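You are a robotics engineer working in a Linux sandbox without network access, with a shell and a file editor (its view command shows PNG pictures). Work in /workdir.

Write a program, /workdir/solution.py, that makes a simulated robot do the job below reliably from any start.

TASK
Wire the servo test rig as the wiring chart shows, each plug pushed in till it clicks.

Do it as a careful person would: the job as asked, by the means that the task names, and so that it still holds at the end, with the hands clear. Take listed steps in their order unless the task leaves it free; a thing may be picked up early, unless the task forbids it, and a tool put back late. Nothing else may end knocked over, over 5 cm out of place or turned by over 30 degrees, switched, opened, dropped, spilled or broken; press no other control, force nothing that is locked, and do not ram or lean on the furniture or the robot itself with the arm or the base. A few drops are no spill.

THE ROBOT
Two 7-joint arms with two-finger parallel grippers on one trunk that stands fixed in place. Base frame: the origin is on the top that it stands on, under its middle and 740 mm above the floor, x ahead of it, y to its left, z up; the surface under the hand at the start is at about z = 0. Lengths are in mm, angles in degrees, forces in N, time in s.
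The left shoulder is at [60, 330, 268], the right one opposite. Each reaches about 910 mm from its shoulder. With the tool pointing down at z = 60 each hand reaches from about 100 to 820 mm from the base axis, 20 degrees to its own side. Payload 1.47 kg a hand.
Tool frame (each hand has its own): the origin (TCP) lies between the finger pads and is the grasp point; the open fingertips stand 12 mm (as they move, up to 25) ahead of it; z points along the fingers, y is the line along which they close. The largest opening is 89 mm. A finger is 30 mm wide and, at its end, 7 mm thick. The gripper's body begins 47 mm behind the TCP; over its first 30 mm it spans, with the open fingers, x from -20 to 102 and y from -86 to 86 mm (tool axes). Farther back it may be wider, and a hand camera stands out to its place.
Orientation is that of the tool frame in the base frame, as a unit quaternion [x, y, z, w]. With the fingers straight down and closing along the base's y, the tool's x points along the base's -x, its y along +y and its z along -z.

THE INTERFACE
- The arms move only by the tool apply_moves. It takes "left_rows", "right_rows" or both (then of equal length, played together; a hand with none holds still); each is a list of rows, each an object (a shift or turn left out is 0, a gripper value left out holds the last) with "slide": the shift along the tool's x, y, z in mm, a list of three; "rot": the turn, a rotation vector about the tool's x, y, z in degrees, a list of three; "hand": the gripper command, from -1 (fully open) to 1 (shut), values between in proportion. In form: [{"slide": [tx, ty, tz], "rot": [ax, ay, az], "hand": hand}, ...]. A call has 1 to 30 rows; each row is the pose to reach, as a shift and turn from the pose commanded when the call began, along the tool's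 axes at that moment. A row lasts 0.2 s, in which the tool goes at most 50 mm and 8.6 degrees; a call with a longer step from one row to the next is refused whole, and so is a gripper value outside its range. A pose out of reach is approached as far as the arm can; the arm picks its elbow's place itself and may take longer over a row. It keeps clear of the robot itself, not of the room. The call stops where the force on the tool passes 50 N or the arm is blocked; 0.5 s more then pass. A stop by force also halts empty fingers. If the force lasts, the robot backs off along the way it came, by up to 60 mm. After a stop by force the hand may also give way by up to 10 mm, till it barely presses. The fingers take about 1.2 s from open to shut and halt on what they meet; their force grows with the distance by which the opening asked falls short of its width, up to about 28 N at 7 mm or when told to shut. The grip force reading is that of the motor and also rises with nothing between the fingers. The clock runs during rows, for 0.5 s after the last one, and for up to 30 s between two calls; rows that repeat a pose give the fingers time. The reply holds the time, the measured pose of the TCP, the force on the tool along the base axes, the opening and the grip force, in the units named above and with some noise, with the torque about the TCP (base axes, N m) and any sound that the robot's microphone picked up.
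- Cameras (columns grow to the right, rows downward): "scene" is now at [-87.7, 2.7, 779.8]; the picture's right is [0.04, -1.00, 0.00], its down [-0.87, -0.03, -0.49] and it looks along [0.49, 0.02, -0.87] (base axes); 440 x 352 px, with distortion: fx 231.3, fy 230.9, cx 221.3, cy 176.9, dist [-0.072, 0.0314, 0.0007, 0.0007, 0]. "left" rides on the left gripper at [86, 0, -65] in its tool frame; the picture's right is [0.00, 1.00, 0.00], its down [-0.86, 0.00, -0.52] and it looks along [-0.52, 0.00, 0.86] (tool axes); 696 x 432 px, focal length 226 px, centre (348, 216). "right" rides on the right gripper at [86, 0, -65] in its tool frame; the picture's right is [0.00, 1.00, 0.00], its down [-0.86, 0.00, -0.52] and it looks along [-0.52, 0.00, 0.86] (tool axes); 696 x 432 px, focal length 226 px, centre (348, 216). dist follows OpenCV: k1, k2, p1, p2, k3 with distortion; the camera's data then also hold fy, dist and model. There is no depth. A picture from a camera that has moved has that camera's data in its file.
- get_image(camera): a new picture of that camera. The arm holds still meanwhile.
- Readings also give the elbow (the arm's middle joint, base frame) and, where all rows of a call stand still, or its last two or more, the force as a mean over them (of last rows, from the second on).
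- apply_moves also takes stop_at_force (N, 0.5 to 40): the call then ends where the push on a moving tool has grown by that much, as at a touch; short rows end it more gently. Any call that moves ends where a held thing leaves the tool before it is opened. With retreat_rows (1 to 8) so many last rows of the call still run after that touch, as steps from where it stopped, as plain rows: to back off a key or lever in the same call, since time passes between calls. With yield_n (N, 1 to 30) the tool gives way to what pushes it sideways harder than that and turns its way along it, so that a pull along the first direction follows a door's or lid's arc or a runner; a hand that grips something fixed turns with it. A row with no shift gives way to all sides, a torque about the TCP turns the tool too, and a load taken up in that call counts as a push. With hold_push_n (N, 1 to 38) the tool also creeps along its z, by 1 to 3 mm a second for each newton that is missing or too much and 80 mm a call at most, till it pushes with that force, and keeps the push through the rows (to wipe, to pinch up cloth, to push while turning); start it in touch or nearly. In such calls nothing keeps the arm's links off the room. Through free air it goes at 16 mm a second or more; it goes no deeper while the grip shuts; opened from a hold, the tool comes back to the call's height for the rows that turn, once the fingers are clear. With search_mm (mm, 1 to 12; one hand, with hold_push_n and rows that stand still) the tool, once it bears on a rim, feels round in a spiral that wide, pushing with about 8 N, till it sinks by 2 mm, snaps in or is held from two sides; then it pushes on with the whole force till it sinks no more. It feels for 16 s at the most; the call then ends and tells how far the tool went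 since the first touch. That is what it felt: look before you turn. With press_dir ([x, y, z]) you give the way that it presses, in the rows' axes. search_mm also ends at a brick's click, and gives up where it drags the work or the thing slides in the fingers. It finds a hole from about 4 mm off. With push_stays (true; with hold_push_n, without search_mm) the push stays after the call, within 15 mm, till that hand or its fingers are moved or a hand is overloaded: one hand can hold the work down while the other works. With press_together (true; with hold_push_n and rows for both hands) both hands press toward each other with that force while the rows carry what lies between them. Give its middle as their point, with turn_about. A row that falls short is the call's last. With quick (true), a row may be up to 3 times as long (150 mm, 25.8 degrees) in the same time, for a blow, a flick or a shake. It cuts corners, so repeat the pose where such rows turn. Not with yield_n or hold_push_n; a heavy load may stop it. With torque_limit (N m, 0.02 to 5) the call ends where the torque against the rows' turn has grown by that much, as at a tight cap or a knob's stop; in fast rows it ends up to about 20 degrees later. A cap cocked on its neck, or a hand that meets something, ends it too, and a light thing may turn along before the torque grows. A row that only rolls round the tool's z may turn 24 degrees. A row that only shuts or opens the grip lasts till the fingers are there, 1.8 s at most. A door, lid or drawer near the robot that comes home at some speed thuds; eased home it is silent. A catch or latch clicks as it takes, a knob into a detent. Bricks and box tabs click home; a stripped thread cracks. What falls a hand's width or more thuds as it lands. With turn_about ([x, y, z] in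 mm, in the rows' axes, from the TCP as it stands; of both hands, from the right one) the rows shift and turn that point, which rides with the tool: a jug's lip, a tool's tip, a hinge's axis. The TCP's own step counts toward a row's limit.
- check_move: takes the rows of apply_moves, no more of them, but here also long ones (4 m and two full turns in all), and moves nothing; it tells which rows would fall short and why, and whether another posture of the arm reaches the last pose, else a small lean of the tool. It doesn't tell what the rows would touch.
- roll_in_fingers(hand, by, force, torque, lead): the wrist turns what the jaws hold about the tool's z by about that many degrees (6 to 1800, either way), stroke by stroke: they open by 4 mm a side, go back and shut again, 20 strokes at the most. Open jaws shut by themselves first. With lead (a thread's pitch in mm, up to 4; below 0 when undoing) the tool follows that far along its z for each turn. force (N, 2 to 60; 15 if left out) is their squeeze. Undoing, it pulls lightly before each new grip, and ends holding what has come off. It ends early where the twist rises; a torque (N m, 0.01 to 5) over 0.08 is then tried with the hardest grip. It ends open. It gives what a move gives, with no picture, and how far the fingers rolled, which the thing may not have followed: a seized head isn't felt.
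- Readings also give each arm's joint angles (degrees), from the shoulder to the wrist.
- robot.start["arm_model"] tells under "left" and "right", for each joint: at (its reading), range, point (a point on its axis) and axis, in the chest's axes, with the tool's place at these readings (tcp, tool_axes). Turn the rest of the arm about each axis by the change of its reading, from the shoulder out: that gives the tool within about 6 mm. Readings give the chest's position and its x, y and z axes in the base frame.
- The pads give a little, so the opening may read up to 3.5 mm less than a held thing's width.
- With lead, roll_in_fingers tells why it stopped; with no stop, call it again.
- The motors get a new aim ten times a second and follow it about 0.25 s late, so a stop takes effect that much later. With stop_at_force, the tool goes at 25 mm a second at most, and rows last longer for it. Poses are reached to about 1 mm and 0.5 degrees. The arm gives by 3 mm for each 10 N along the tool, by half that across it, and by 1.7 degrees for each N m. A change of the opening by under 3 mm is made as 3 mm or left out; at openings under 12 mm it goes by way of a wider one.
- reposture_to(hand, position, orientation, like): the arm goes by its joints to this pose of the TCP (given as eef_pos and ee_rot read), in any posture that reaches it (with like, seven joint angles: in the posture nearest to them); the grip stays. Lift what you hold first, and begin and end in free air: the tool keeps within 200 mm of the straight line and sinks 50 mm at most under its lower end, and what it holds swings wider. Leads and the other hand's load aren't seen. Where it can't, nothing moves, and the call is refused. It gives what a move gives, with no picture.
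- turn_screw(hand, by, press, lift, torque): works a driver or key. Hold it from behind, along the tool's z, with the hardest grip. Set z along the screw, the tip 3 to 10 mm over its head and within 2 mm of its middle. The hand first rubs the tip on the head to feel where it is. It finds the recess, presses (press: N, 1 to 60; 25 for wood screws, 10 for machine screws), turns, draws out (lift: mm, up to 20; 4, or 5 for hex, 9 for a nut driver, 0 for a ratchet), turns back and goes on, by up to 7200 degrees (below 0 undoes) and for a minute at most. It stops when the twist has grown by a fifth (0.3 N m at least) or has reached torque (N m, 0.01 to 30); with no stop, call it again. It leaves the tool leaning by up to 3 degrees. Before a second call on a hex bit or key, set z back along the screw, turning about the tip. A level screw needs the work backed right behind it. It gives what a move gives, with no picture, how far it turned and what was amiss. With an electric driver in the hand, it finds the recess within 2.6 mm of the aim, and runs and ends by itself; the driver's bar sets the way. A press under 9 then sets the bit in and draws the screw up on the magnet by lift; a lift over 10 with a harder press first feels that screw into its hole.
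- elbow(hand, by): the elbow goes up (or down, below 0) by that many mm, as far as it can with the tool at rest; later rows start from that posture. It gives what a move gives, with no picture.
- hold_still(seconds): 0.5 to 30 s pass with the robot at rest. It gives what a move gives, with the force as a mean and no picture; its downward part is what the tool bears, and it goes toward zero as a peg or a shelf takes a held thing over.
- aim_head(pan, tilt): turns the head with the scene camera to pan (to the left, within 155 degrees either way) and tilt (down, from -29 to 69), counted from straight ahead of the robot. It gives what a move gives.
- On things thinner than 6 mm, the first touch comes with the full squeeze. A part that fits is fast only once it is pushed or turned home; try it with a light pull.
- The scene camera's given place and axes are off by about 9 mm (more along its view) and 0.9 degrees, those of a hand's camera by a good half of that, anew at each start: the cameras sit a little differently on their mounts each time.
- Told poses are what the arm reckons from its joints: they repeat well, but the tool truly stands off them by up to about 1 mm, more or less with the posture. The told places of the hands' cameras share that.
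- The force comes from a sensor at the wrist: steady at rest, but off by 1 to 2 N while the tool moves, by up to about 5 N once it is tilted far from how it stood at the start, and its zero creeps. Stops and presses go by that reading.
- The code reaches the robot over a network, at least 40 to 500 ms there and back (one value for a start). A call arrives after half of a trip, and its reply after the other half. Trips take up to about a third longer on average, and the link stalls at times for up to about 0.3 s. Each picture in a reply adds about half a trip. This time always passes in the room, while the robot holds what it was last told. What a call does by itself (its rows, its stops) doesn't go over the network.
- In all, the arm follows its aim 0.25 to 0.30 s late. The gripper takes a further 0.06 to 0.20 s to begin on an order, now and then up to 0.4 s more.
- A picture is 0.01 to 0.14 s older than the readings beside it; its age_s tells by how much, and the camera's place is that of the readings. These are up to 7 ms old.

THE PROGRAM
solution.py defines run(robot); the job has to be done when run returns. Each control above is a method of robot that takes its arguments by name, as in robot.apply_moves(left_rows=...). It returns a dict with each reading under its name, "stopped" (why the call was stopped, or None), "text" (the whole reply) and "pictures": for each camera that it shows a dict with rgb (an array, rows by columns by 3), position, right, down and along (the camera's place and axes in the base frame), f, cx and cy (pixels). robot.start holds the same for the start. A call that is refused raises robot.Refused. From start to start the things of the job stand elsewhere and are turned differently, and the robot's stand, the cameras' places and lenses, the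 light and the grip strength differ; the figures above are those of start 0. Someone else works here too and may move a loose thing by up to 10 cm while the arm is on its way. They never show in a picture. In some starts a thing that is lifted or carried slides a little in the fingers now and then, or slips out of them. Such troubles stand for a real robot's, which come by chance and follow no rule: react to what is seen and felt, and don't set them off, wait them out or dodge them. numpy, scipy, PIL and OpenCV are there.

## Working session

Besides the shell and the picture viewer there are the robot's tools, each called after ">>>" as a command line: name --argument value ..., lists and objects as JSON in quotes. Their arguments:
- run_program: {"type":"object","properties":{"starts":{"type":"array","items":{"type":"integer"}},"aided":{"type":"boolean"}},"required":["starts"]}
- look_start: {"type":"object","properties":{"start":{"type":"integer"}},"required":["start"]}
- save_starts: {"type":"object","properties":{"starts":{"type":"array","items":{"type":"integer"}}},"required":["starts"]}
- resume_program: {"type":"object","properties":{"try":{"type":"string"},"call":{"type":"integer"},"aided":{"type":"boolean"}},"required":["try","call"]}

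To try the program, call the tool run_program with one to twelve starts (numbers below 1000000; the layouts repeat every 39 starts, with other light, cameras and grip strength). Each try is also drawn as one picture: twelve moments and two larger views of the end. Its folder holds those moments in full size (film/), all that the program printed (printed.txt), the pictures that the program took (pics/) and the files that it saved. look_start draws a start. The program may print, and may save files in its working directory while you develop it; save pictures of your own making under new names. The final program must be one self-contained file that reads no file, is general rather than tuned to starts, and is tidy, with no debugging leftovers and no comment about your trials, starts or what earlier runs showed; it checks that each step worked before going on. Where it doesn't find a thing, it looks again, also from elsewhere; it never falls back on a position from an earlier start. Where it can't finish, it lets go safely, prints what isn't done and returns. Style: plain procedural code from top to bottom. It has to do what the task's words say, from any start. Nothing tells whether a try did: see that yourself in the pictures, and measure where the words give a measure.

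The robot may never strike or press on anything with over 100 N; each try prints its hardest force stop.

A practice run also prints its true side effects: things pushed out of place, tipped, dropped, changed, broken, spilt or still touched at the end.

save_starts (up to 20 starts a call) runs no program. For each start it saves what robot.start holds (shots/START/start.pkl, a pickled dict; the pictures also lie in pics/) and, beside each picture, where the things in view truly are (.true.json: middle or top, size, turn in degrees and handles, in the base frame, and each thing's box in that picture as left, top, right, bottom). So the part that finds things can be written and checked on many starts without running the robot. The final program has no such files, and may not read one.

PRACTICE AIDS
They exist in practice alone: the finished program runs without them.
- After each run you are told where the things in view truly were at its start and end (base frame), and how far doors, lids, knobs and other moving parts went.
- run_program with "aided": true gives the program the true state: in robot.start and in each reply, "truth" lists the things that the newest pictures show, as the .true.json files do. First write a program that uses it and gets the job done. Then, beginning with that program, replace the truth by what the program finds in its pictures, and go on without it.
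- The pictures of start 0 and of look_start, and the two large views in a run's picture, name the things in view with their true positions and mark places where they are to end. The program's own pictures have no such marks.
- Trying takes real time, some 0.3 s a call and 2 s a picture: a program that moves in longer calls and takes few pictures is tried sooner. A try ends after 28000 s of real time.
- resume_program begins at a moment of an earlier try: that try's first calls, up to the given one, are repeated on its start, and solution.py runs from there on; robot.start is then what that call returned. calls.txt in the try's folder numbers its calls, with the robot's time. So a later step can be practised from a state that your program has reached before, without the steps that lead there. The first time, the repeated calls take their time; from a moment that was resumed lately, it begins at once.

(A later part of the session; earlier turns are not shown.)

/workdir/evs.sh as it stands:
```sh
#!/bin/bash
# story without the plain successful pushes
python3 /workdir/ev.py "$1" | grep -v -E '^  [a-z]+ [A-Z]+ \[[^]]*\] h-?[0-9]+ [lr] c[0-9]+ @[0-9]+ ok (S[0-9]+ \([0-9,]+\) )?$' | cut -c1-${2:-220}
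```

>>> run_program --starts '[4000,4001,4002,4003,4004,4005,4006,4007,4008,4009,4010,4011]' --aided true

```text
start 4000: the program ran to its end; ended at 1373 s after 747 calls; force stops 0; side effects: none; picture: runs/070_start4000/film.png
truly, at the start (base frame, mm): power lead middle [234.0, 101.0, 4.0]; power plug middle [341.0, 149.0, 7.0], turned -82.0 degrees; power plug middle [322.0, 65.0, 7.0], turned -83.0 degrees; bus lead middle [236.0, 248.0, 3.0]; bus plug middle [338.0, 275.0, 7.0], turned -96.0 degrees; bus plug middle [335.0, 206.0, 7.0], turned -95.0 degrees; camera lead middle [292.0, -159.0, 3.0]; camera plug middle [398.0, -143.0, 7.0], turned -103.0 degrees; camera plug middle [379.0, -221.0, 7.0], turned -103.0 degrees; power lead middle [273.0, 341.0, 3.0]; power plug middle [356.0, 409.0, 7.0], turned -72.0 degrees; power plug middle [380.0, 332.0, 7.0], turned -75.0 degrees; bus lead middle [228.0, 11.0, 4.0]; bus plug middle [325.0, 23.0, 7.0], turned -111.0 degrees; bus plug middle [323.0, -61.0, 7.0], turned -109.0 degrees; wiring chart middle [625.0, 102.0, 133.0], turned -88.0 degrees
truly, at the end (base frame, mm): power lead middle [365.0, 164.0, 30.0]; power plug middle [428.0, 174.0, 36.0], turned 88.0 degrees; power plug middle [429.0, 246.0, 36.0], turned 91.0 degrees; bus lead middle [334.0, 4.0, 21.0]; bus plug middle [430.0, 73.0, 36.0], turned -90.0 degrees; bus plug middle [430.0, -68.0, 36.0], turned -90.0 degrees; camera lead middle [333.0, 61.0, 18.0]; camera plug middle [428.0, 123.0, 36.0], turned -90.0 degrees; camera plug middle [429.0, -1.0, 36.0], turned -90.0 degrees; power lead middle [345.0, 306.0, 43.0]; power plug middle [428.0, 378.0, 35.0], turned -90.0 degrees; power plug middle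 [429.0, 294.0, 36.0], turned -90.0 degrees; bus lead middle [332.0, -148.0, 19.0]; bus plug middle [430.0, -112.0, 36.0], turned -90.0 degrees; bus plug middle [431.0, -185.0, 36.0], turned -90.0 degrees; spare wheel middle [360.0, -670.0, 13.0], turned 40.0 degrees
No click yet at controller BUS.
All ten plugs have clicked home.

start 4001: the program ran to its end; ended at 1109 s after 639 calls; force stops 0; side effects: none; picture: runs/070_start4001/film.png
truly, at the start (base frame, mm): power lead middle [241.0, 20.0, 3.0]; power plug middle [342.0, 54.0, 7.0], turned -93.0 degrees; power plug middle [337.0, -26.0, 7.0], turned -93.0 degrees; bus lead middle [266.0, 138.0, 3.0]; bus plug middle [367.0, 178.0, 7.0], turned -90.0 degrees; bus plug middle [367.0, 98.0, 7.0], turned -90.0 degrees; camera lead middle [179.0, -201.0, 3.0]; camera plug middle [272.0, -149.0, 7.0], turned -83.0 degrees; camera plug middle [282.0, -228.0, 7.0], turned -83.0 degrees; power lead middle [186.0, 208.0, 4.0]; power plug middle [291.0, 230.0, 7.0], turned -101.0 degrees; power plug middle [276.0, 150.0, 8.0], turned -100.0 degrees; bus lead middle [287.0, -166.0, 3.0]; bus plug middle [388.0, -126.0, 7.0], turned -90.0 degrees; bus plug middle [388.0, -206.0, 7.0], turned -90.0 degrees; wiring chart middle [625.0, 0.0, 133.0], turned -90.0 degrees
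truly, at the end (base frame, mm): power lead middle [332.0, 110.0, 19.0]; power plug middle [429.0, 146.0, 36.0], turned -90.0 degrees; power plug middle [429.0, 73.0, 36.0], turned -90.0 degrees; bus lead middle [335.0, -96.0, 20.0]; bus plug middle [430.0, -27.0, 36.0], turned -90.0 degrees; bus plug middle [430.0, -168.0, 36.0], turned -90.0 degrees; camera lead middle [334.0, -39.0, 18.0]; camera plug middle [429.0, 23.0, 36.0], turned -90.0 degrees; camera plug middle [428.0, -101.0, 36.0], turned -90.0 degrees; power lead middle [331.0, 233.0, 23.0]; power plug middle [429.0, 278.0, 36.0], turned -10.0 degrees; power plug middle [429.0, 194.0, 36.0], turned -90.0 degrees; bus lead middle [331.0, -248.0, 27.0]; bus plug middle [430.0, -285.0, 36.0], turned 90.0 degrees; bus plug middle [430.0, -212.0, 36.0], turned 90.0 degrees; spare wheel middle [360.0, -770.0, 13.0], turned 40.0 degrees
All ten plugs have clicked home.

start 4002: the program ran to its end; ended at 1230 s after 598 calls; force stops 0; side effects: none; picture: runs/070_start4002/film.png
truly, at the start (base frame, mm): power lead middle [250.0, 124.0, 3.0]; power plug middle [357.0, 127.0, 7.0], turned -110.0 degrees; power plug middle [329.0, 52.0, 7.0], turned -110.0 degrees; bus lead middle [296.0, 212.0, 3.0]; bus plug middle [393.0, 261.0, 7.0], turned -85.0 degrees; bus plug middle [400.0, 182.0, 7.0], turned -85.0 degrees; camera lead middle [277.0, -132.0, 3.0]; camera plug middle [383.0, -150.0, 7.0], turned -121.0 degrees; camera plug middle [341.0, -218.0, 7.0], turned -121.0 degrees; power lead middle [288.0, 435.0, 3.0]; power plug middle [394.0, 453.0, 7.0], turned -102.0 degrees; power plug middle [376.0, 375.0, 7.0], turned -102.0 degrees; bus lead middle [283.0, -31.0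, 3.0]; bus plug middle [388.0, -7.0, 7.0], turned -99.0 degrees; bus plug middle [376.0, -86.0, 7.0], turned -99.0 degrees; wiring chart middle [625.0, 100.0, 133.0], turned -90.0 degrees
truly, at the end (base frame, mm): power lead middle [332.0, 210.0, 19.0]; power plug middle [429.0, 246.0, 36.0], turned -90.0 degrees; power plug middle [429.0, 173.0, 36.0], turned -90.0 degrees; bus lead middle [334.0, 3.0, 21.0]; bus plug middle [430.0, 73.0, 36.0], turned -90.0 degrees; bus plug middle [430.0, -68.0, 36.0], turned -90.0 degrees; camera lead middle [334.0, 61.0, 18.0]; camera plug middle [428.0, 123.0, 36.0], turned -90.0 degrees; camera plug middle [428.0, -1.0, 36.0], turned -90.0 degrees; power lead middle [332.0, 336.0, 19.0]; power plug middle [429.0, 378.0, 36.0], turned -90.0 degrees; power plug middle [429.0, 294.0, 36.0], turned -90.0 degrees; bus lead middle [330.0, -149.0, 30.0]; bus plug middle [430.0, -185.0, 36.0], turned 90.0 degrees; bus plug middle [430.0, -112.0, 36.0], turned 90.0 degrees; spare wheel middle [360.0, -670.0, 13.0], turned 40.0 degrees
All ten plugs have clicked home.

start 4003: the program ran to its end; ended at 2751 s after 1395 calls; force stops 1, the hardest at 51 N; side effects: none; picture: runs/070_start4003/film.png
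truly, at the start (base frame, mm): power lead middle [241.0, 31.0, 3.0]; power plug middle [348.0, 30.0, 7.0], turned -113.0 degrees; power plug middle [317.0, -44.0, 7.0], turned -113.0 degrees; bus lead middle [256.0, 139.0, 3.0]; bus plug middle [357.0, 179.0, 7.0], turned -90.0 degrees; bus plug middle [357.0, 99.0, 7.0], turned -90.0 degrees; camera lead middle [244.0, -198.0, 4.0]; camera plug middle [346.0, -229.0, 7.0], turned -126.0 degrees; camera plug middle [297.0, -291.0, 7.0], turned -131.0 degrees; power lead middle [288.0, 240.0, 3.0]; power plug middle [356.0, 322.0, 7.0], turned -62.0 degrees; power plug middle [394.0, 252.0, 7.0], turned -62.0 degrees; bus lead middle [232.0, -137.0, 4.0]; bus plug middle [329.0, -91.0, 7.0], turned -85.0 degrees; bus plug middle [336.0, -169.0, 7.0], turned -88.0 degrees; wiring chart middle [626.0, -5.0, 133.0], turned -92.0 degrees
truly, at the end (base frame, mm): power lead middle [332.0, 236.0, 19.0]; power plug middle [429.0, 278.0, 36.0], turned -90.0 degrees; power plug middle [429.0, 194.0, 36.0], turned -90.0 degrees; bus lead middle [334.0, -97.0, 23.0]; bus plug middle [430.0, -27.0, 36.0], turned -90.0 degrees; bus plug middle [430.0, -168.0, 36.0], turned -90.0 degrees; camera lead middle [334.0, -38.0, 19.0]; camera plug middle [429.0, 23.0, 36.0], turned -90.0 degrees; camera plug middle [428.0, -101.0, 36.0], turned -90.0 degrees; power lead middle [332.0, 110.0, 19.0]; power plug middle [429.0, 146.0, 36.0], turned -90.0 degrees; power plug middle [429.0, 73.0, 36.0], turned -90.0 degrees; bus lead middle [332.0, -249.0, 19.0]; bus plug middle [430.0, -212.0, 36.0], turned -90.0 degrees; bus plug middle [430.0, -285.0, 36.0], turned -90.0 degrees; spare wheel middle [360.0, -770.0, 13.0], turned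 40.0 degrees
No click yet at battery OUT.
No click yet at battery OUT.
No click yet at battery OUT.
No click yet at battery OUT.
No click yet at battery OUT.
No click yet at stop IN.
No click yet at stop OUT.
No click yet at stop OUT.
No click yet at stop OUT.
All ten plugs have clicked home.

start 4004: the program ran to its end; ended at 1175 s after 584 calls; force stops 0; side effects: none; picture: runs/070_start4004/film.png
truly, at the start (base frame, mm): power lead middle [249.0, 74.0, 4.0]; power plug middle [353.0, 84.0, 7.0], turned -111.0 degrees; power plug middle [334.0, 5.0, 7.0], turned -109.0 degrees; bus lead middle [246.0, 160.0, 3.0]; bus plug middle [337.0, 225.0, 7.0], turned -74.0 degrees; bus plug middle [350.0, 148.0, 7.0], turned -72.0 degrees; camera lead middle [193.0, -184.0, 3.0]; camera plug middle [298.0, -168.0, 7.0], turned -103.0 degrees; camera plug middle [279.0, -246.0, 7.0], turned -104.0 degrees; power lead middle [258.0, 332.0, 3.0]; power plug middle [355.0, 377.0, 7.0], turned -88.0 degrees; power plug middle [359.0, 297.0, 7.0], turned -88.0 degrees; bus lead middle [276.0, -107.0, 3.0]; bus plug middle [371.0, -53.0, 7.0], turned -82.0 degrees; bus plug middle [382.0, -132.0, 7.0], turned -82.0 degrees; wiring chart middle [625.0, 50.0, 133.0], turned -90.0 degrees
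truly, at the end (base frame, mm): power lead middle [332.0, 160.0, 19.0]; power plug middle [429.0, 196.0, 36.0], turned -90.0 degrees; power plug middle [429.0, 123.0, 36.0], turned -90.0 degrees; bus lead middle [334.0, -47.0, 20.0]; bus plug middle [430.0, 23.0, 36.0], turned -90.0 degrees; bus plug middle [431.0, -118.0, 36.0], turned -90.0 degrees; camera lead middle [334.0, 10.0, 22.0]; camera plug middle [428.0, -51.0, 36.0], turned 90.0 degrees; camera plug middle [428.0, 73.0, 36.0], turned 90.0 degrees; power lead middle [332.0, 286.0, 19.0]; power plug middle [429.0, 328.0, 36.0], turned -90.0 degrees; power plug middle [429.0, 244.0, 36.0], turned -90.0 degrees; bus lead middle [332.0, -199.0, 19.0]; bus plug middle [430.0, -162.0, 36.0], turned -90.0 degrees; bus plug middle [430.0, -235.0, 36.0], turned -90.0 degrees; spare wheel middle [360.0, -720.0, 13.0], turned 40.0 degrees
All ten plugs have clicked home.

start 4005: the program ran to its end; ended at 1337 s after 648 calls; force stops 0; side effects: none; picture: runs/070_start4005/film.png
truly, at the start (base frame, mm): power lead middle [263.0, -38.0, 3.0]; power plug middle [365.0, -5.0, 7.0], turned -94.0 degrees; power plug middle [359.0, -84.0, 7.0], turned -94.0 degrees; bus lead middle [262.0, 62.0, 3.0]; bus plug middle [349.0, 127.0, 7.0], turned -75.0 degrees; bus plug middle [370.0, 49.0, 7.0], turned -75.0 degrees; camera lead middle [289.0, -377.0, 3.0]; camera plug middle [354.0, -293.0, 7.0], turned -60.0 degrees; camera plug middle [395.0, -362.0, 7.0], turned -60.0 degrees; power lead middle [259.0, 215.0, 3.0]; power plug middle [340.0, 285.0, 7.0], turned -71.0 degrees; power plug middle [366.0, 209.0, 7.0], turned -71.0 degrees; bus lead middle [298.0, -160.0, 3.0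]; bus plug middle [399.0, -121.0, 7.0], turned -91.0 degrees; bus plug middle [399.0, -201.0, 7.0], turned -91.0 degrees; wiring chart middle [624.0, -52.0, 133.0], turned -91.0 degrees
truly, at the end (base frame, mm): power lead middle [331.0, 60.0, 20.0]; power plug middle [428.0, 96.0, 37.0], turned -90.0 degrees; power plug middle [429.0, 23.0, 36.0], turned -90.0 degrees; bus lead middle [334.0, -147.0, 21.0]; bus plug middle [430.0, -77.0, 36.0], turned -90.0 degrees; bus plug middle [430.0, -218.0, 36.0], turned -90.0 degrees; camera lead middle [333.0, -89.0, 18.0]; camera plug middle [428.0, -27.0, 36.0], turned -90.0 degrees; camera plug middle [428.0, -151.0, 36.0], turned -90.0 degrees; power lead middle [332.0, 186.0, 19.0]; power plug middle [429.0, 228.0, 36.0], turned -90.0 degrees; power plug middle [429.0, 144.0, 36.0], turned -90.0 degrees; bus lead middle [332.0, -297.0, 25.0]; bus plug middle [430.0, -335.0, 36.0], turned 90.0 degrees; bus plug middle [430.0, -262.0, 36.0], turned 90.0 degrees; spare wheel middle [360.0, -820.0, 13.0], turned 40.0 degrees
No click yet at stop OUT.
No click yet at controller CAMERA.
All ten plugs have clicked home.

start 4006: the program ran to its end; ended at 2851 s after 1403 calls; force stops 0; side effects: none; picture: runs/070_start4006/film.png
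truly, at the start (base frame, mm): power lead middle [242.0, 10.0, 3.0]; power plug middle [345.0, 37.0, 7.0], turned -97.0 degrees; power plug middle [335.0, -42.0, 7.0], turned -97.0 degrees; bus lead middle [267.0, 134.0, 3.0]; bus plug middle [371.0, 163.0, 7.0], turned -97.0 degrees; bus plug middle [362.0, 83.0, 7.0], turned -97.0 degrees; camera lead middle [268.0, -216.0, 4.0]; camera plug middle [376.0, -220.0, 8.0], turned -110.0 degrees; camera plug middle [342.0, -291.0, 7.0], turned -115.0 degrees; power lead middle [214.0, 237.0, 3.0]; power plug middle [311.0, 283.0, 7.0], turned -87.0 degrees; power plug middle [315.0, 203.0, 7.0], turned -87.0 degrees; bus lead middle [288.0, -156.0, 4.0]; bus plug middle [375.0, -86.0, 7.0], turned -70.0 degrees; bus plug middle [391.0, -159.0, 7.0], turned -69.0 degrees; wiring chart middle [625.0, 0.0, 133.0], turned -90.0 degrees
truly, at the end (base frame, mm): power lead middle [332.0, 109.0, 20.0]; power plug middle [429.0, 146.0, 36.0], turned -90.0 degrees; power plug middle [428.0, 73.0, 37.0], turned -90.0 degrees; bus lead middle [298.0, -416.0, 6.0]; bus plug middle [202.0, -448.0, 7.0], turned -54.0 degrees; bus plug middle [214.0, -468.0, 7.0], turned -79.0 degrees; camera lead middle [334.0, -37.0, 18.0]; camera plug middle [428.0, 23.0, 36.0], turned -90.0 degrees; camera plug middle [428.0, -101.0, 36.0], turned -90.0 degrees; power lead middle [332.0, 236.0, 20.0]; power plug middle [428.0, 278.0, 37.0], turned -90.0 degrees; power plug middle [429.0, 194.0, 36.0], turned -90.0 degrees; bus lead middle [252.0, -600.0, 3.0]; bus plug middle [318.0, -512.0, 7.0], turned -53.0 degrees; bus plug middle [318.0, -544.0, 7.0], turned -23.0 degrees; spare wheel middle [360.0, -770.0, 13.0], turned 40.0 degrees
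No click yet at battery OUT.
Stopped: development limit on calls
Not plugged: controller BUS, shoulder IN, shoulder OUT, elbow IN

start 4007: the program ran to its end; ended at 1646 s after 820 calls; force stops 0; side effects: none; picture: runs/070_start4007/film.png
truly, at the start (base frame, mm): power lead middle [273.0, 9.0, 3.0]; power plug middle [370.0, 54.0, 7.0], turned -87.0 degrees; power plug middle [374.0, -26.0, 7.0], turned -87.0 degrees; bus lead middle [192.0, 42.0, 4.0]; bus plug middle [291.0, 87.0, 7.0], turned -88.0 degrees; bus plug middle [295.0, 7.0, 7.0], turned -87.0 degrees; camera lead middle [303.0, -244.0, 4.0]; camera plug middle [407.0, -217.0, 8.0], turned -96.0 degrees; camera plug middle [396.0, -291.0, 7.0], turned -94.0 degrees; power lead middle [280.0, 265.0, 3.0]; power plug middle [386.0, 280.0, 7.0], turned -104.0 degrees; power plug middle [367.0, 203.0, 7.0], turned -104.0 degrees; bus lead middle [297.0, -186.0, 4.0]; bus plug middle [357.0, -97.0, 7.0], turned -56.0 degrees; bus plug middle [403.0, -163.0, 7.0], turned -57.0 degrees; wiring chart middle [626.0, 2.0, 133.0], turned -91.0 degrees
truly, at the end (base frame, mm): power lead middle [332.0, 110.0, 19.0]; power plug middle [429.0, 146.0, 36.0], turned -90.0 degrees; power plug middle [429.0, 73.0, 36.0], turned -90.0 degrees; bus lead middle [334.0, -97.0, 21.0]; bus plug middle [430.0, -27.0, 36.0], turned -90.0 degrees; bus plug middle [430.0, -168.0, 36.0], turned -90.0 degrees; camera lead middle [333.0, -39.0, 19.0]; camera plug middle [428.0, 23.0, 36.0], turned -90.0 degrees; camera plug middle [429.0, -101.0, 36.0], turned -90.0 degrees; power lead middle [338.0, 243.0, 30.0]; power plug middle [429.0, 194.0, 36.0], turned 92.0 degrees; power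 plug middle [429.0, 278.0, 36.0], turned -90.0 degrees; bus lead middle [330.0, -250.0, 30.0]; bus plug middle [431.0, -285.0, 36.0], turned 90.0 degrees; bus plug middle [430.0, -212.0, 36.0], turned 90.0 degrees; spare wheel middle [360.0, -770.0, 13.0], turned 40.0 degrees
All ten plugs have clicked home.

start 4008: the program ran to its end; ended at 1113 s after 661 calls; force stops 0; side effects: none; picture: runs/070_start4008/film.png
truly, at the start (base frame, mm): power lead middle [284.0, 37.0, 3.0]; power plug middle [391.0, 32.0, 7.0], turned -111.0 degrees; power plug middle [360.0, -35.0, 7.0], turned -113.0 degrees; bus lead middle [238.0, 162.0, 3.0]; bus plug middle [352.0, 178.0, 7.0], turned -95.0 degrees; bus plug middle [322.0, 134.0, 7.0], turned -81.0 degrees; camera lead middle [266.0, -303.0, 3.0]; camera plug middle [360.0, -253.0, 7.0], turned -84.0 degrees; camera plug middle [369.0, -332.0, 7.0], turned -84.0 degrees; power lead middle [281.0, 255.0, 3.0]; power plug middle [374.0, 309.0, 7.0], turned -82.0 degrees; power plug middle [385.0, 230.0, 7.0], turned -82.0 degrees; bus lead middle [291.0, -100.0, 3.0]; bus plug middle [399.0, -84.0, 7.0], turned -103.0 degrees; bus plug middle [381.0, -161.0, 7.0], turned -103.0 degrees; wiring chart middle [627.0, -4.0, 133.0], turned -91.0 degrees
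truly, at the end (base frame, mm): power lead middle [332.0, 110.0, 19.0]; power plug middle [429.0, 146.0, 36.0], turned -90.0 degrees; power plug middle [429.0, 73.0, 36.0], turned -90.0 degrees; bus lead middle [334.0, -96.0, 21.0]; bus plug middle [430.0, -27.0, 36.0], turned -90.0 degrees; bus plug middle [430.0, -168.0, 36.0], turned -90.0 degrees; camera lead middle [333.0, -39.0, 18.0]; camera plug middle [429.0, 23.0, 36.0], turned -90.0 degrees; camera plug middle [428.0, -101.0, 36.0], turned -90.0 degrees; power lead middle [332.0, 236.0, 19.0]; power plug middle [429.0, 278.0, 36.0], turned -90.0 degrees; power plug middle [429.0, 194.0, 36.0], turned -90.0 degrees; bus lead middle [332.0, -248.0, 19.0]; bus plug middle [430.0, -212.0, 36.0], turned -90.0 degrees; bus plug middle [430.0, -285.0, 36.0], turned -90.0 degrees; spare wheel middle [360.0, -770.0, 13.0], turned 40.0 degrees
All ten plugs have clicked home.

start 4009: the program ran to its end; ended at 1220 s after 668 calls; force stops 0; side effects: none; picture: runs/070_start4009/film.png
truly, at the start (base frame, mm): power lead middle [275.0, -23.0, 3.0]; power plug middle [360.0, 41.0, 7.0], turned -75.0 degrees; power plug middle [381.0, -36.0, 7.0], turned -75.0 degrees; bus lead middle [221.0, 134.0, 3.0]; bus plug middle [326.0, 162.0, 7.0], turned -97.0 degrees; bus plug middle [316.0, 82.0, 7.0], turned -97.0 degrees; camera lead middle [208.0, -229.0, 3.0]; camera plug middle [310.0, -196.0, 7.0], turned -94.0 degrees; camera plug middle [304.0, -276.0, 7.0], turned -94.0 degrees; power lead middle [294.0, 212.0, 3.0]; power plug middle [387.0, 255.0, 7.0], turned -82.0 degrees; power plug middle [398.0, 175.0, 7.0], turned -82.0 degrees; bus lead middle [295.0, -142.0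, 3.0]; bus plug middle [398.0, -120.0, 7.0], turned -96.0 degrees; bus plug middle [390.0, -200.0, 7.0], turned -96.0 degrees; wiring chart middle [630.0, 16.0, 133.0], turned -89.0 degrees
truly, at the end (base frame, mm): power lead middle [332.0, 110.0, 19.0]; power plug middle [429.0, 146.0, 36.0], turned -90.0 degrees; power plug middle [429.0, 73.0, 36.0], turned -90.0 degrees; bus lead middle [334.0, -97.0, 21.0]; bus plug middle [430.0, -27.0, 36.0], turned -90.0 degrees; bus plug middle [430.0, -168.0, 36.0], turned -90.0 degrees; camera lead middle [333.0, -39.0, 18.0]; camera plug middle [429.0, 23.0, 36.0], turned -90.0 degrees; camera plug middle [428.0, -101.0, 35.0], turned -90.0 degrees; power lead middle [332.0, 246.0, 19.0]; power plug middle [429.0, 278.0, 36.0], turned -90.0 degrees; power plug middle [429.0, 194.0, 36.0], turned -90.0 degrees; bus lead middle [332.0, -257.0, 25.0]; bus plug middle [430.0, -285.0, 36.0], turned 90.0 degrees; bus plug middle [430.0, -212.0, 36.0], turned 90.0 degrees; spare wheel middle [360.0, -770.0, 13.0], turned 40.0 degrees
No click yet at controller CAMERA.
All ten plugs have clicked home.

start 4010: the program ran to its end; ended at 1822 s after 1060 calls; force stops 0; side effects: none; picture: runs/070_start4010/film.png
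truly, at the start (base frame, mm): power lead middle [288.0, 76.0, 4.0]; power plug middle [388.0, 124.0, 7.0], turned -93.0 degrees; power plug middle [384.0, 44.0, 7.0], turned -93.0 degrees; bus lead middle [283.0, 129.0, 3.0]; bus plug middle [384.0, 170.0, 7.0], turned -90.0 degrees; bus plug middle [385.0, 90.0, 7.0], turned -90.0 degrees; camera lead middle [266.0, -355.0, 3.0]; camera plug middle [327.0, -268.0, 7.0], turned -57.0 degrees; camera plug middle [371.0, -335.0, 7.0], turned -57.0 degrees; power lead middle [206.0, 182.0, 4.0]; power plug middle [310.0, 204.0, 7.0], turned -101.0 degrees; power plug middle [296.0, 125.0, 8.0], turned -101.0 degrees; bus lead middle [231.0, -154.0, 3.0]; bus plug middle [328.0, -104.0, 7.0], turned -84.0 degrees; bus plug middle [336.0, -183.0, 7.0], turned -84.0 degrees; wiring chart middle [625.0, 0.0, 133.0], turned -90.0 degrees
truly, at the end (base frame, mm): power lead middle [333.0, 96.0, 19.0]; power plug middle [429.0, 146.0, 36.0], turned -90.0 degrees; power plug middle [429.0, 73.0, 36.0], turned -90.0 degrees; bus lead middle [335.0, -95.0, 19.0]; bus plug middle [430.0, -27.0, 36.0], turned -90.0 degrees; bus plug middle [430.0, -168.0, 36.0], turned -90.0 degrees; camera lead middle [372.0, -40.0, 24.0]; camera plug middle [428.0, 23.0, 36.0], turned -90.0 degrees; camera plug middle [428.0, -101.0, 37.0], turned -90.0 degrees; power lead middle [332.0, 236.0, 20.0]; power plug middle [429.0, 278.0, 36.0], turned -90.0 degrees; power plug middle [428.0, 194.0, 37.0], turned -90.0 degrees; bus lead middle [332.0, -248.0, 19.0]; bus plug middle [430.0, -212.0, 36.0], turned -90.0 degrees; bus plug middle [430.0, -285.0, 36.0], turned -90.0 degrees; spare wheel middle [360.0, -770.0, 13.0], turned 40.0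 degrees
All ten plugs have clicked home.

start 4011: the program ran to its end; ended at 1264 s after 660 calls; force stops 0; side effects: none; picture: runs/070_start4011/film.png
truly, at the start (base frame, mm): power lead middle [285.0, -25.0, 3.0]; power plug middle [372.0, 36.0, 7.0], turned -77.0 degrees; power plug middle [390.0, -42.0, 7.0], turned -77.0 degrees; bus lead middle [244.0, 115.0, 3.0]; bus plug middle [339.0, 168.0, 7.0], turned -82.0 degrees; bus plug middle [349.0, 89.0, 7.0], turned -82.0 degrees; camera lead middle [205.0, -158.0, 4.0]; camera plug middle [305.0, -119.0, 7.0], turned -91.0 degrees; camera plug middle [303.0, -200.0, 7.0], turned -91.0 degrees; power lead middle [253.0, 220.0, 3.0]; power plug middle [328.0, 296.0, 7.0], turned -67.0 degrees; power plug middle [359.0, 222.0, 7.0], turned -67.0 degrees; bus lead middle [264.0, -120.0, 3.0]; bus plug middle [365.0, -82.0, 7.0], turned -91.0 degrees; bus plug middle [363.0, -162.0, 7.0], turned -91.0 degrees; wiring chart middle [625.0, 0.0, 133.0], turned -90.0 degrees
truly, at the end (base frame, mm): power lead middle [331.0, 110.0, 18.0]; power plug middle [429.0, 146.0, 36.0], turned -90.0 degrees; power plug middle [429.0, 73.0, 35.0], turned -90.0 degrees; bus lead middle [334.0, -97.0, 20.0]; bus plug middle [431.0, -27.0, 36.0], turned -90.0 degrees; bus plug middle [430.0, -168.0, 36.0], turned -90.0 degrees; camera lead middle [335.0, -35.0, 23.0]; camera plug middle [429.0, -101.0, 36.0], turned 90.0 degrees; camera plug middle [428.0, 23.0, 36.0], turned 89.0 degrees; power lead middle [332.0, 236.0, 19.0]; power plug middle [429.0, 278.0, 36.0], turned -90.0 degrees; power plug middle [429.0, 194.0, 36.0], turned -90.0 degrees; bus lead middle [331.0, -249.0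, 22.0]; bus plug middle [430.0, -212.0, 36.0], turned -90.0 degrees; bus plug middle [430.0, -285.0, 36.0], turned -90.0 degrees; spare wheel middle [360.0, -770.0, 13.0], turned 40.0 degrees
No click yet at controller POWER.
No click yet at controller POWER.
All ten plugs have clicked home.
```

```bash
cd /workdir; ./evs.sh '070_*' 200
```

```text
== 070_start4000
S19 (5,6) 
  pinch red 15 left 0 [175 102] 255 [212 130] 210 @24 HEARD#102heard: thud 
   !#102 fingers<scramble<wire l 211.6 130.3 290.4 yaw -149 F-0.4 0.1 0.2 ['heard: thud'] 
  ## DROPPED 1 [212. 130.] S26 (5,3) 
  pinch red -123 left 8 [244 293] 170 [248 305] 57 @31 
   !#136 follow<glide<lower<pinch_at l 244.3 293.6 27.9 yaw 169 F-0.3 0.1 1.9 ['stopped in row 4 (left hand): the force on the tool changed by as much as was asked'] S33 (5,3) 
  pinch yellow 53 right 0 [145 -50] -50 [ 248 -515] -95 @38 S40 (5,3) 
  pinch yellow -41 left 13 [214 209] 1 [140 -65] -63 @45 
   !#216 follow<sweep<move_lead<lay_out l 392.2 -87.6 369.6 yaw -62 F-0.1 0.1 -0.4 ['left hand out of reach, approached as far as the arm can: row 19 (row 19: joint 1 at its end (1 is at the shoulder)
  pinch yellow 45 right 0 [279 -31] -102 [ 263 -380] -95 @52 S54 (5,3) 
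  stop OUT [185 115] h133 l c149 @69 ok tail35 
  controller POWER [312 280] h103 l c61 @71 
   !#379 follow<glide<lower<grasp l 312.1 275.0 38.8 yaw 103 F-0.9 -0.4 1.8 ['stopped in row 3 (left hand): the force on the tool changed by as much as was asked'] gaps0.5,None@73 
  controller POWER [322 288] h121 l c24 @75 WIDTH#402:18.0 HEARD#403heard: pop 
   !#403 follow<glide<line_up<carry l 382.2 178.0 83.9 yaw 7 F-0.6 0.4 0.3 ['heard: pop'] gaps0.5,None@77 tail41 
  controller BUS [ 420 -365] h-19 r c83 @96 push#541[11.0,-0.2,4.9] 
  depth 10.7 rise -1.8 ok 
  elbow IN [ 315 -323] h-66 r c80 @108 ok gaps0.0,None@115 
  stop IN [346 364] h64 l c32 @116 
   !#665 follow<glide<lower<grasp l 346.7 361.5 33.9 yaw 63 F0.9 0.1 1.6 ['stopped in row 4 (left hand): the force on the tool changed by as much as was asked'] gaps1.5,None@118 
  pinch red 10 left -27 [332 318] 272 [286 287] 180 @119 gaps1.5,None@121 
  ## All ten plugs have clicked home.
== 070_start4001
S19 (5,23) 
  pinch yellow 14 right 3 [ 228 -183] -74 [ 274 -237] -53 @24 
  ## DROPPED 4 [ 274. -237.] S26 (5,19) 
  pinch yellow 15 left 0 [205 136] 267 [211 64] 234 @31 
  ## DROPPED 3 [211.  64.] S33 (4,19) S39 (5,15) 
  pinch yellow 53 right 2 [324 -59] -188 [ 240 -618] -90 @44 S46 (4,16) S52 (5,18) 
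  pinch yellow 52 right 4 [103 108] -264 [ 232 -485] -265 @57 S59 (4,16) S65 (5,19) 
  battery OUT [300 244] h11 l c115 @70 WIDTH#331:14.0 ok 
  ## All ten plugs have clicked home.
== 070_start4002
S19 (5,23) 
  pinch black 15 right 0 [ 224 -103] -124 [ 247 -217] -119 @24 HEARD#105heard: thud 
   !#105 fingers<scramble<wire r 246.7 -217.6 289.8 yaw -119 F0.3 0.0 -0.2 ['heard: thud'] 
  ## DROPPED 2 [ 247. -217.] S26 (5,20) 
  pinch yellow 15 left 0 [221 -21] 257 [291 -73] 212 @31 HEARD#144heard: thud 
   !#144 fingers<scramble<wire l 290.2 -73.6 290.0 yaw -147 F0.4 0.6 0.0 ['heard: thud'] 
  ## DROPPED 4 [291. -73.] S33 (4,16) S39 (4,13) 
  pinch yellow -67 right -8 [ 404 -236] 17 [ 217 -500] -115 @44 S46 (5,16) 
  pinch yellow 40 right 1 [237 199] -260 [ 259 -381] -272 @51 S53 (5,9) 
  ## All ten plugs have clicked home.
== 070_start4003
S19 (5,10) 
  pinch red 15 left 0 [184 51] 248 [226 5] 218 @24 HEARD#102heard: thud 
   !#102 fingers<scramble<wire l 226.2 4.9 289.4 yaw -141 F0.1 -0.1 -0.4 ['heard: thud'] 
  ## DROPPED 1 [226.   5.] S26 (5,10) 
  pinch red 15 left -1 [234 212] 113 [259 -15] 130 @31 
  ## DROPPED 0 [259. -15.] S33 (4,9) S39 (4,6) 
  pinch yellow 53 right -1 [ 171 -142] -91 [ 243 -613] -98 @44 S46 (3,10) S52 (3,10) 
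  pinch yellow 51 right 3 [197 125] -252 [ 205 -501] -258 @57 S59 (3,22) S65 (3,15) 
  battery OUT [186 141] h-90 l c195 @70 WIDTH#330:13.9 push#334[5.1,0.2,7.6] 
  depth 7.3 rise 1.9 push#337[3.6,0.5,2.4] 
  depth 8.9 rise 2.6 LIMIT#340 push#340[8.5,0.0,2.2] 
  depth 0 rise -1.4 push#343[0.1,-2.1,10.8] 
  depth 0 rise -5.4 push#346[0.0,0.2,1.3] 
  depth 0 rise -9.4 gapsNone,None@72 S73 (3,13) S79 (3,15) 
  stop IN [172 167] h-85 l c208 @84 push#415[1.0,0.8,0.4] 
  depth 0 rise -4 ok 
  battery OUT [356 295] h24 l c48 @86 ok S89 (2,13) S95 (2,13) 
  pinch red -71 right -7 [403 21] 11 [161 33] -112 @100 close 1.19 [-6.4 2.6 9. ] gapsNone,None@102 S103 (2,12) S109 (2,15) 
  pinch black -80 right 4 [ 122 -137] 74 [ 142 -147] -75 @114 S116 (4,41) 
  pinch black 15 right 5 [ 210 -197] -7 [154 -44] -72 @121 close 1.13 [-0.8 -3.1 12. ] S123 (4,41) 
  pinch black 17 left 0 [146 -26] 269 [173 -35] 275 @128 S130 (4,44) 
  pinch black 17 left 0 [171 -35] 276 [173 -35] 275 @135 S137 (4,43) 
  pinch black 17 left 0 [170 -33] 276 [188 -20] 265 @142 S144 (4,44) 
  pinch black 17 left 0 [186 -20] 268 [173 -35] 275 @149 S151 (4,43) 
  pinch black 17 left 0 [171 -35] 278 [188 -20] 265 @156 S158 (4,41) 
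  pinch black 17 left 0 [184 -19] 268 [173 -35] 275 @163 S165 (4,41) 
  pinch black 18 left 0 [171 -35] 278 [188 -20] 265 @170 S172 (4,42) 
  pinch black 17 left 0 [185 -17] 269 [173 -35] 275 @177 S179 (4,45) 
  stop OUT [ 342 -122] h8 l c77 @184 WIDTH#1013:13.9 push#1016[1.9,1.8,4.2] 
  depth 0 rise -4 push#1019[0.2,0.9,0.3] 
  depth 0 rise -8 push#1022[0.2,0.5,0.3] 
  depth 0 rise -12 gapsNone,None@186 S187 (4,14) 
  controller POWER [305 -74] h-73 r c74 @194 
   !#1086 follow<glide<lower<grasp r 302.9 -71.2 38.9 yaw -73 F-0.4 -1.0 1.3 ['stopped in row 3 (right hand): the force on the tool changed by as much as was asked'] gaps1.0,None@196 
  pinch red 10 left -29 [295 -28] 105 [288 65] 180 @197 close 1.16 [-6.2 2.6 12. ] gaps1.0,None@199 
  controller POWER [325  38] h-45 l c63 @200 
   !#1127 follow<glide<lower<grasp l 322.8 41.1 38.8 yaw -46 F-0.2 0.4 1.3 ['stopped in row 3 (left hand): the force on the tool changed by as much as was asked'] gaps1.0,None@202 
  pinch red 10 left -29 [293 72] 135 [323 65] 180 @203 gaps1.0,None@205 
  ## All ten plugs have clicked home.
== 070_start4004
S19 (5,16) S25 (5,16) 
  pinch black 11 right -6 [ 149 -150] -135 [287 -64] -21 @30 HEARD#128heard: thud 
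   !#128 fingers<scramble<wire r 287.6 -63.7 290.3 yaw -20 F-0.1 -0.2 0.1 ['heard: thud'] 
  ## DROPPED 2 [287. -64.] S32 (4,19) S38 (4,22) 
  pinch yellow 53 right 0 [ 216 -114] -86 [ 248 -566] -95 @43 S45 (5,17) 
  pinch yellow 53 right 0 [188 142] -261 [ 248 -446] -265 @50 S52 (5,16) 
  ## All ten plugs have clicked home.
== 070_start4005
S19 (5,15) 
  pinch yellow 15 left 0 [ 238 -161] 266 [230 -21] 300 @24 HEARD#102heard: thud 
   !#102 fingers<scramble<wire l 230.3 -21.0 290.1 yaw -60 F-0.1 0.0 0.1 ['heard: thud'] 
  ## DROPPED 4 [230. -21.] S26 (5,15) 
  pinch yellow 15 left 0 [115 -75] 123 [228 -13] 91 @31 
  ## DROPPED 4 [228. -13.] S33 (4,6) S39 (4,4) 
  pinch yellow 36 right 13 [99 58] 58 [ 194 -680] -62 @44 close 0.21 [ 0.6 -0.4 3. ] S46 (4,5) S52 (4,4) 
  pinch yellow 17 right -5 [122 -11] -197 [ 228 -656] -108 @57 ELBOW#260 ELBOW#261 S59 (5,11) 
  pinch yellow 37 right 0 [203 46] -81 [ 233 -515] -75 @64 S66 (5,11) 
  stop OUT [364  -4] h-5 l c57 @81 push#401[3.6,-1.5,1.4] 
  depth 0 rise -4 ok 
  controller CAMERA [ 355 -292] h30 r c43 @91 push#469[5.3,0.3,2.2] 
  depth 0 rise -4 ok 
  ## All ten plugs have clicked home.
== 070_start4006
S19 (5,6) 
  pinch red 15 left 0 [182 17] 257 [ 241 -149] 219 @24 HEARD#102heard: thud 
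   !#102 fingers<scramble<wire l 241.1 -149.1 290.7 yaw -140 F-0.9 0.5 0.2 ['heard: thud'] 
  ## DROPPED 1 [ 241. -149.] S26 (5,10) 
  pinch red 15 left 0 [123 -34] 221 [ 242 -132] 285 @31 HEARD#143heard: thud 
   !#143 fingers<scramble<wire l 241.6 -132.5 290.4 yaw -74 F-0.8 0.2 -0.1 ['heard: thud'] 
  ## DROPPED 1 [ 242. -132.] S33 (4,8) S39 (4,9) 
  pinch yellow 43 right -10 [ 245 -130] -135 [ 211 -596] -120 @44 S46 (4,6) S52 (4,9) 
  pinch yellow 45 right 0 [207 140] -101 [ 189 -495] -55 @57 S59 (4,5) S65 (4,6) 
  pinch black -7 right -16 [ 120 -142] -126 [140 -20] -135 @70 S72 (4,3) S78 (4,3) 
  pinch black 21 left 0 [135 -92] 131 [187 -50] 85 @83 S85 (4,3) S91 (4,4) 
  pinch black 21 left 0 [184 -51] 269 [187 -50] 265 @96 S98 (4,4) S104 (4,4) 
  pinch black 21 left 0 [183 -49] 268 [187 -50] 265 @109 S111 (4,4) S117 (4,4) 
  pinch black 21 left 0 [183 -49] 268 [187 -50] 265 @122 S124 (4,4) S130 (4,3) 
  pinch black 21 left 0 [184 -52] 267 [187 -50] 265 @135 S137 (4,4) S143 (4,4) 
  pinch black 21 left 0 [183 -49] 267 [187 -50] 265 @148 S150 (4,4) S156 (4,3) 
  pinch black 21 left 0 [183 -49] 269 [187 -50] 265 @161 S163 (4,3) S169 (4,4) 
  pinch black 21 left 0 [183 -49] 268 [187 -50] 265 @174 S176 (4,3) S182 (4,4) 
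  pinch black 21 left 0 [184 -49] 267 [187 -50] 265 @187 S189 (4,4) S195 (4,4) 
  battery OUT [323 295] h42 l c64 @202 push#998[2.5,-1.2,0.8] 
  depth 0 rise -4 ok S205 (3,4) S211 (3,4) gapsNone,None@217 S218 (3,4) S224 (3,4) gapsNone,None@230 S231 (3,4) S237 (3,4) 
  controller POWER [319 -45] h-55 l c63 @244 
   !#1185 follow<glide<lower<grasp l 316.2 -43.8 39.1 yaw -52 F-1.2 -0.4 1.0 ['stopped in row 3 (left hand): the force on the tool changed by as much as was asked'] gaps0.5,None@246 
  pinch red 10 left -29 [294 -5] 124 [286 66] 180 @247 close 1.11 [-3.8 -0.6 9. ] 
   !#1210 follow<glide<lower<pinch_at l 290.5 -5.2 29.0 yaw 124 F-1.1 -0.3 0.7 ['stopped in row 3 (left hand): the force on the tool changed by as much as was asked'] gaps0.5,None@249 
  pinch red 6 left -25 [284 12] 119 [326 67] 180 @250 
   !#1234 follow<glide<lower<pinch_at l 283.0 11.3 28.9 yaw 119 F-0.7 -0.8 1.5 ['stopped in row 4 (left hand): the force on the tool changed by as much as was asked'] gaps0.5,None@252 
  pinch red 2 left -21 [275 30] 119 [281 66] 180 @253 gaps0.5,None@255 
  pinch yellow 37 right 0 [ 188 -499] -52 [ 234 -449] -75 @274 
  ## Stopped: development limit on calls 
  ## Not plugged: controller BUS, shoulder IN, shoulder OUT, elbow IN
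== 070_start4007
S19 (5,6) 
  pinch red 5 left 10 [237 233] 150 [318 133] 117 @24 HEARD#102heard: thud 
   !#102 fingers<scramble<wire l 317.8 133.8 289.6 yaw 117 F0.1 -0.1 -0.2 ['heard: thud'] 
  ## DROPPED 0 [318. 133.] S26 (5,16) S32 (5,15) 
  pinch yellow 50 right 6 [ 274 -239] -10 [ 224 -621] -80 @37 S39 (4,15) S45 (4,5) 
  pinch yellow 52 right 0 [131 34] -87 [ 248 -464] -95 @50 S52 (4,17) S58 (4,6) 
  stop IN [296 174] h-71 r c82 @63 WIDTH#289:14.1 ok 
  battery OUT [375 228] h57 l c6 @65 gapsNone,-0.5@67 
  pinch red -12 left -2 [267 157] 79 [250 250] 227 @68 close 0.67 [-8.8 11.4 33. ] WIDTH#327:0.0 gapsNone,-0.5@70 
  pinch red 10 left -26 [340 213] 30 [342 291] 0 @71 close 1.0 [-4.1 1.4 9. ] gapsNone,-1.0@73 
  pinch red 10 left -15 [340 253] 244 [317 291] 180 @74 close 0.85 [-10.5 0.6 18. ] gapsNone,-1.0@76 
  battery OUT [296 261] h105 l c74 @77 ok S80 (3,6) S86 (3,3) 
  controller POWER [378 -20] h-35 l c16 @93 ok S96 (2,3) S102 (2,3) 
  camera USB [ 342 -182] h-59 r c39 @109 ok S112 (1,2) S118 (1,2) 
  shoulder IN [ 314 -233] h-66 r c65 @125 ok S128 (0,0) S134 (0,0) 
  pinch yellow -73 right -8 [ 218 -612] -268 [ 221 -549] -125 @139 gapsNone,None@141 S142 (1,2) 
  ## All ten plugs have clicked home.
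== 070_start4008
S19 (5,26) S25 (5,26) 
  pinch yellow 15 left 0 [232 -88] 75 [ 262 -141] 152 @30 
  ## DROPPED 4 [ 262. -141.] S32 (5,4) S38 (5,4) S44 (5,4) S50 (5,4) 
  pull_out [ 160. -137.] controller CAMERA 28 right S57 (5,6) 
  pinch yellow 53 right 0 [173 -25] -102 [ 248 -615] -95 @62 S64 (5,24) 
  pinch yellow 47 right 7 [178 140] -241 [ 221 -508] -248 @69 S71 (5,21) 
  ## All ten plugs have clicked home.
== 070_start4009
S19 (5,14) 
  pinch yellow 15 right 0 [ 234 -132] -98 [ 313 -336] -112 @24 
  ## DROPPED 4 [ 313. -336.] S26 (5,15) 
  pinch yellow 15 right 0 [ 458 -431] -292 [ 320 -518] -396 @31 
  ## DROPPED 4 [ 320. -518.] S33 (4,8) S39 (4,12) 
  pinch yellow 53 right 2 [160 129] -266 [ 240 -482] -270 @44 S46 (4,10) S52 (4,12) 
  stop IN [400 179] h-8 l c18 @59 ok S62 (3,10) S68 (3,10) 
  controller POWER [384 -27] h-38 l c7 @75 ok S78 (2,9) S84 (2,6) 
  controller CAMERA [ 308 -194] h-2 l c116 @89 push#442[1.5,1.1,1.8] 
  depth 0 rise -4 ok 
  camera USB [ 303 -186] h-71 r c76 @91 ok S94 (1,10) S100 (1,6) 
  shoulder IN [ 302 -248] h-75 r c76 @107 ok S110 (0,0) S116 (0,0) 
  ## All ten plugs have clicked home.
== 070_start4010
S19 (5,18) 
  pinch yellow 15 right -1 [ 172 -159] -89 [303 -58] -59 @24 HEARD#104heard: thud 
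   !#104 fingers<scramble<wire r 303.0 -58.1 290.1 yaw -59 F0.0 -0.3 -0.1 ['heard: thud'] 
  ## DROPPED 4 [303. -58.] S26 (5,18) 
  pinch black 10 right 7 [ 246 -409] -8 [ 217 -550] -67 @31 HEARD#143heard: thud 
   !#143 fingers<scramble<wire r 216.4 -550.4 289.8 yaw -66 F0.4 -0.3 -0.3 ['heard: thud'] 
  ## DROPPED 2 [ 217. -550.] S33 (4,18) S39 (4,19) 
  pinch yellow 53 right 0 [ 187 -157] -52 [ 249 -615] -95 @44 S46 (4,19) S52 (4,21) 
  pinch yellow 40 right -9 [243 166] -147 [ 214 -478] -118 @57 S59 (4,29) S65 (5,34) 
  controller CAMERA [ 183 -493] h-90 r c198 @90 
   !#454 follow<glide<lower<grasp r 182.3 -490.7 43.0 yaw -89 F0.5 0.0 0.7 ['stopped in row 3 (right hand): the force on the tool changed by as much as was asked'] gapsNone,None@92 S93 (3,31) gapsNone
  camera USB [ 201 -465] h-76 r c178 @119 
   !#585 follow<glide<lower<grasp r 198.6 -462.9 41.9 yaw -73 F0.6 -0.2 1.4 ['stopped in row 3 (right hand): the force on the tool changed by as much as was asked'] gapsNone,None@121 S122 (3,33) 
  pull_out [ 202. -466.] elbow IN 7 right 
   !#626 follow<glide<lower<grasp r 200.3 -464.0 42.0 yaw -72 F0.9 0.3 1.5 ['stopped in row 3 (right hand): the force on the tool changed by as much as was asked'] WIDTH#635:27.6 gapsNone,None@129 S13
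  controller CAMERA [ 345 -292] h2 r c80 @141 
   !#701 follow<glide<lower<grasp r 340.6 -292.3 42.0 yaw 0 F0.0 0.5 1.4 ['stopped in row 3 (right hand): the force on the tool changed by as much as was asked'] gapsNone,None@143 S144 (2,22) S150 (2,
  pinch black -120 right -14 [ 251 -273] -190 [ 140 -124] -130 @155 close 0.94 [ -8.9 -15.8 36. ] WIDTH#766:2.4 gapsNone,None@157 S158 (2,24) S164 (2,20) 
  pinch yellow 53 right 0 [ 292 -523] -63 [ 248 -480] -95 @179 gapsNone,None@181 S182 (2,16) 
  ## All ten plugs have clicked home.
== 070_start4011
S19 (5,19) 
  pinch black 14 right -3 [ 147 -145] -111 [ 263 -107] -51 @24 HEARD#104heard: thud 
   !#104 fingers<scramble<wire r 263.7 -107.5 290.9 yaw -51 F-0.4 0.0 0.0 ['heard: thud'] 
  ## DROPPED 2 [ 263. -107.] S26 (5,21) 
  pinch yellow 15 left 0 [ 201 -123] 268 [ 246 -135] 202 @31 
   !#139 follow<glide<lower<pinch_at l 204.6 -123.6 26.9 yaw -91 F-0.2 0.5 0.2 ['stopped in row 4 (left hand): the force on the tool changed by as much as was asked'] S33 (5,20) 
  pinch yellow 52 right -3 [ 205 -108] -110 [ 235 -610] -103 @38 S40 (5,17) 
  pinch yellow 53 right 0 [184 102] -262 [ 246 -495] -265 @45 S47 (5,21) 
  controller POWER [401 -36] h-16 l c9 @64 push#349[4.0,0.3,1.4] 
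  depth -1.5 rise -2.0 push#352[3.9,0.9,2.5] 
  depth -3.3 rise -1.6 ok S67 (3,19) 
  controller CAMERA [ 290 -149] h-166 r c34 @72 gapsNone,None@74 S75 (3,20) 
  pinch black 24 right -15 [ 398 -119] 18 [ 140 -127] -132 @80 gapsNone,None@82 S83 (3,20) 
  ## All ten plugs have clicked home.
```

```bash
cd /workdir && ls && wc -l src/* && cat fin.sh mk.sh
```

```text
__pycache__
base.py
base2.py
dev.py
ed.py
ev.py
evs.sh
ex1.py
ex10.py
ex11.py
ex12.py
ex13.py
ex14.py
ex15.py
ex16.py
ex17.py
ex18.py
ex19.py
ex2.py
ex3.py
ex4.py
ex5.py
ex6.py
ex7.py
ex8.py
ex9.py
exc.py
exh.py
exr.py
fin.sh
final.py
lg.sh
mk.sh
mot.py
off.py
pics
regress.py
runs
sheet.py
shots
solution.py
src
start0
tmp
tools.py
  164 src/10_head.py
  157 src/20_move.py
   82 src/30_rig.py
   24 src/35_cal.py
   62 src/40_map.py
  250 src/45_leads.py
  364 src/50_handle.py
  155 src/60_job.py
 1258 total
#!/bin/bash
cd /workdir; cat src/*.py | grep -v -E '^\s*say\(|# DEV$' > final.py; python3 -m py_compile final.py
#!/bin/bash
cd /workdir; cat src/*.py $1 dev.py > solution.py; python3 -m py_compile solution.py
```

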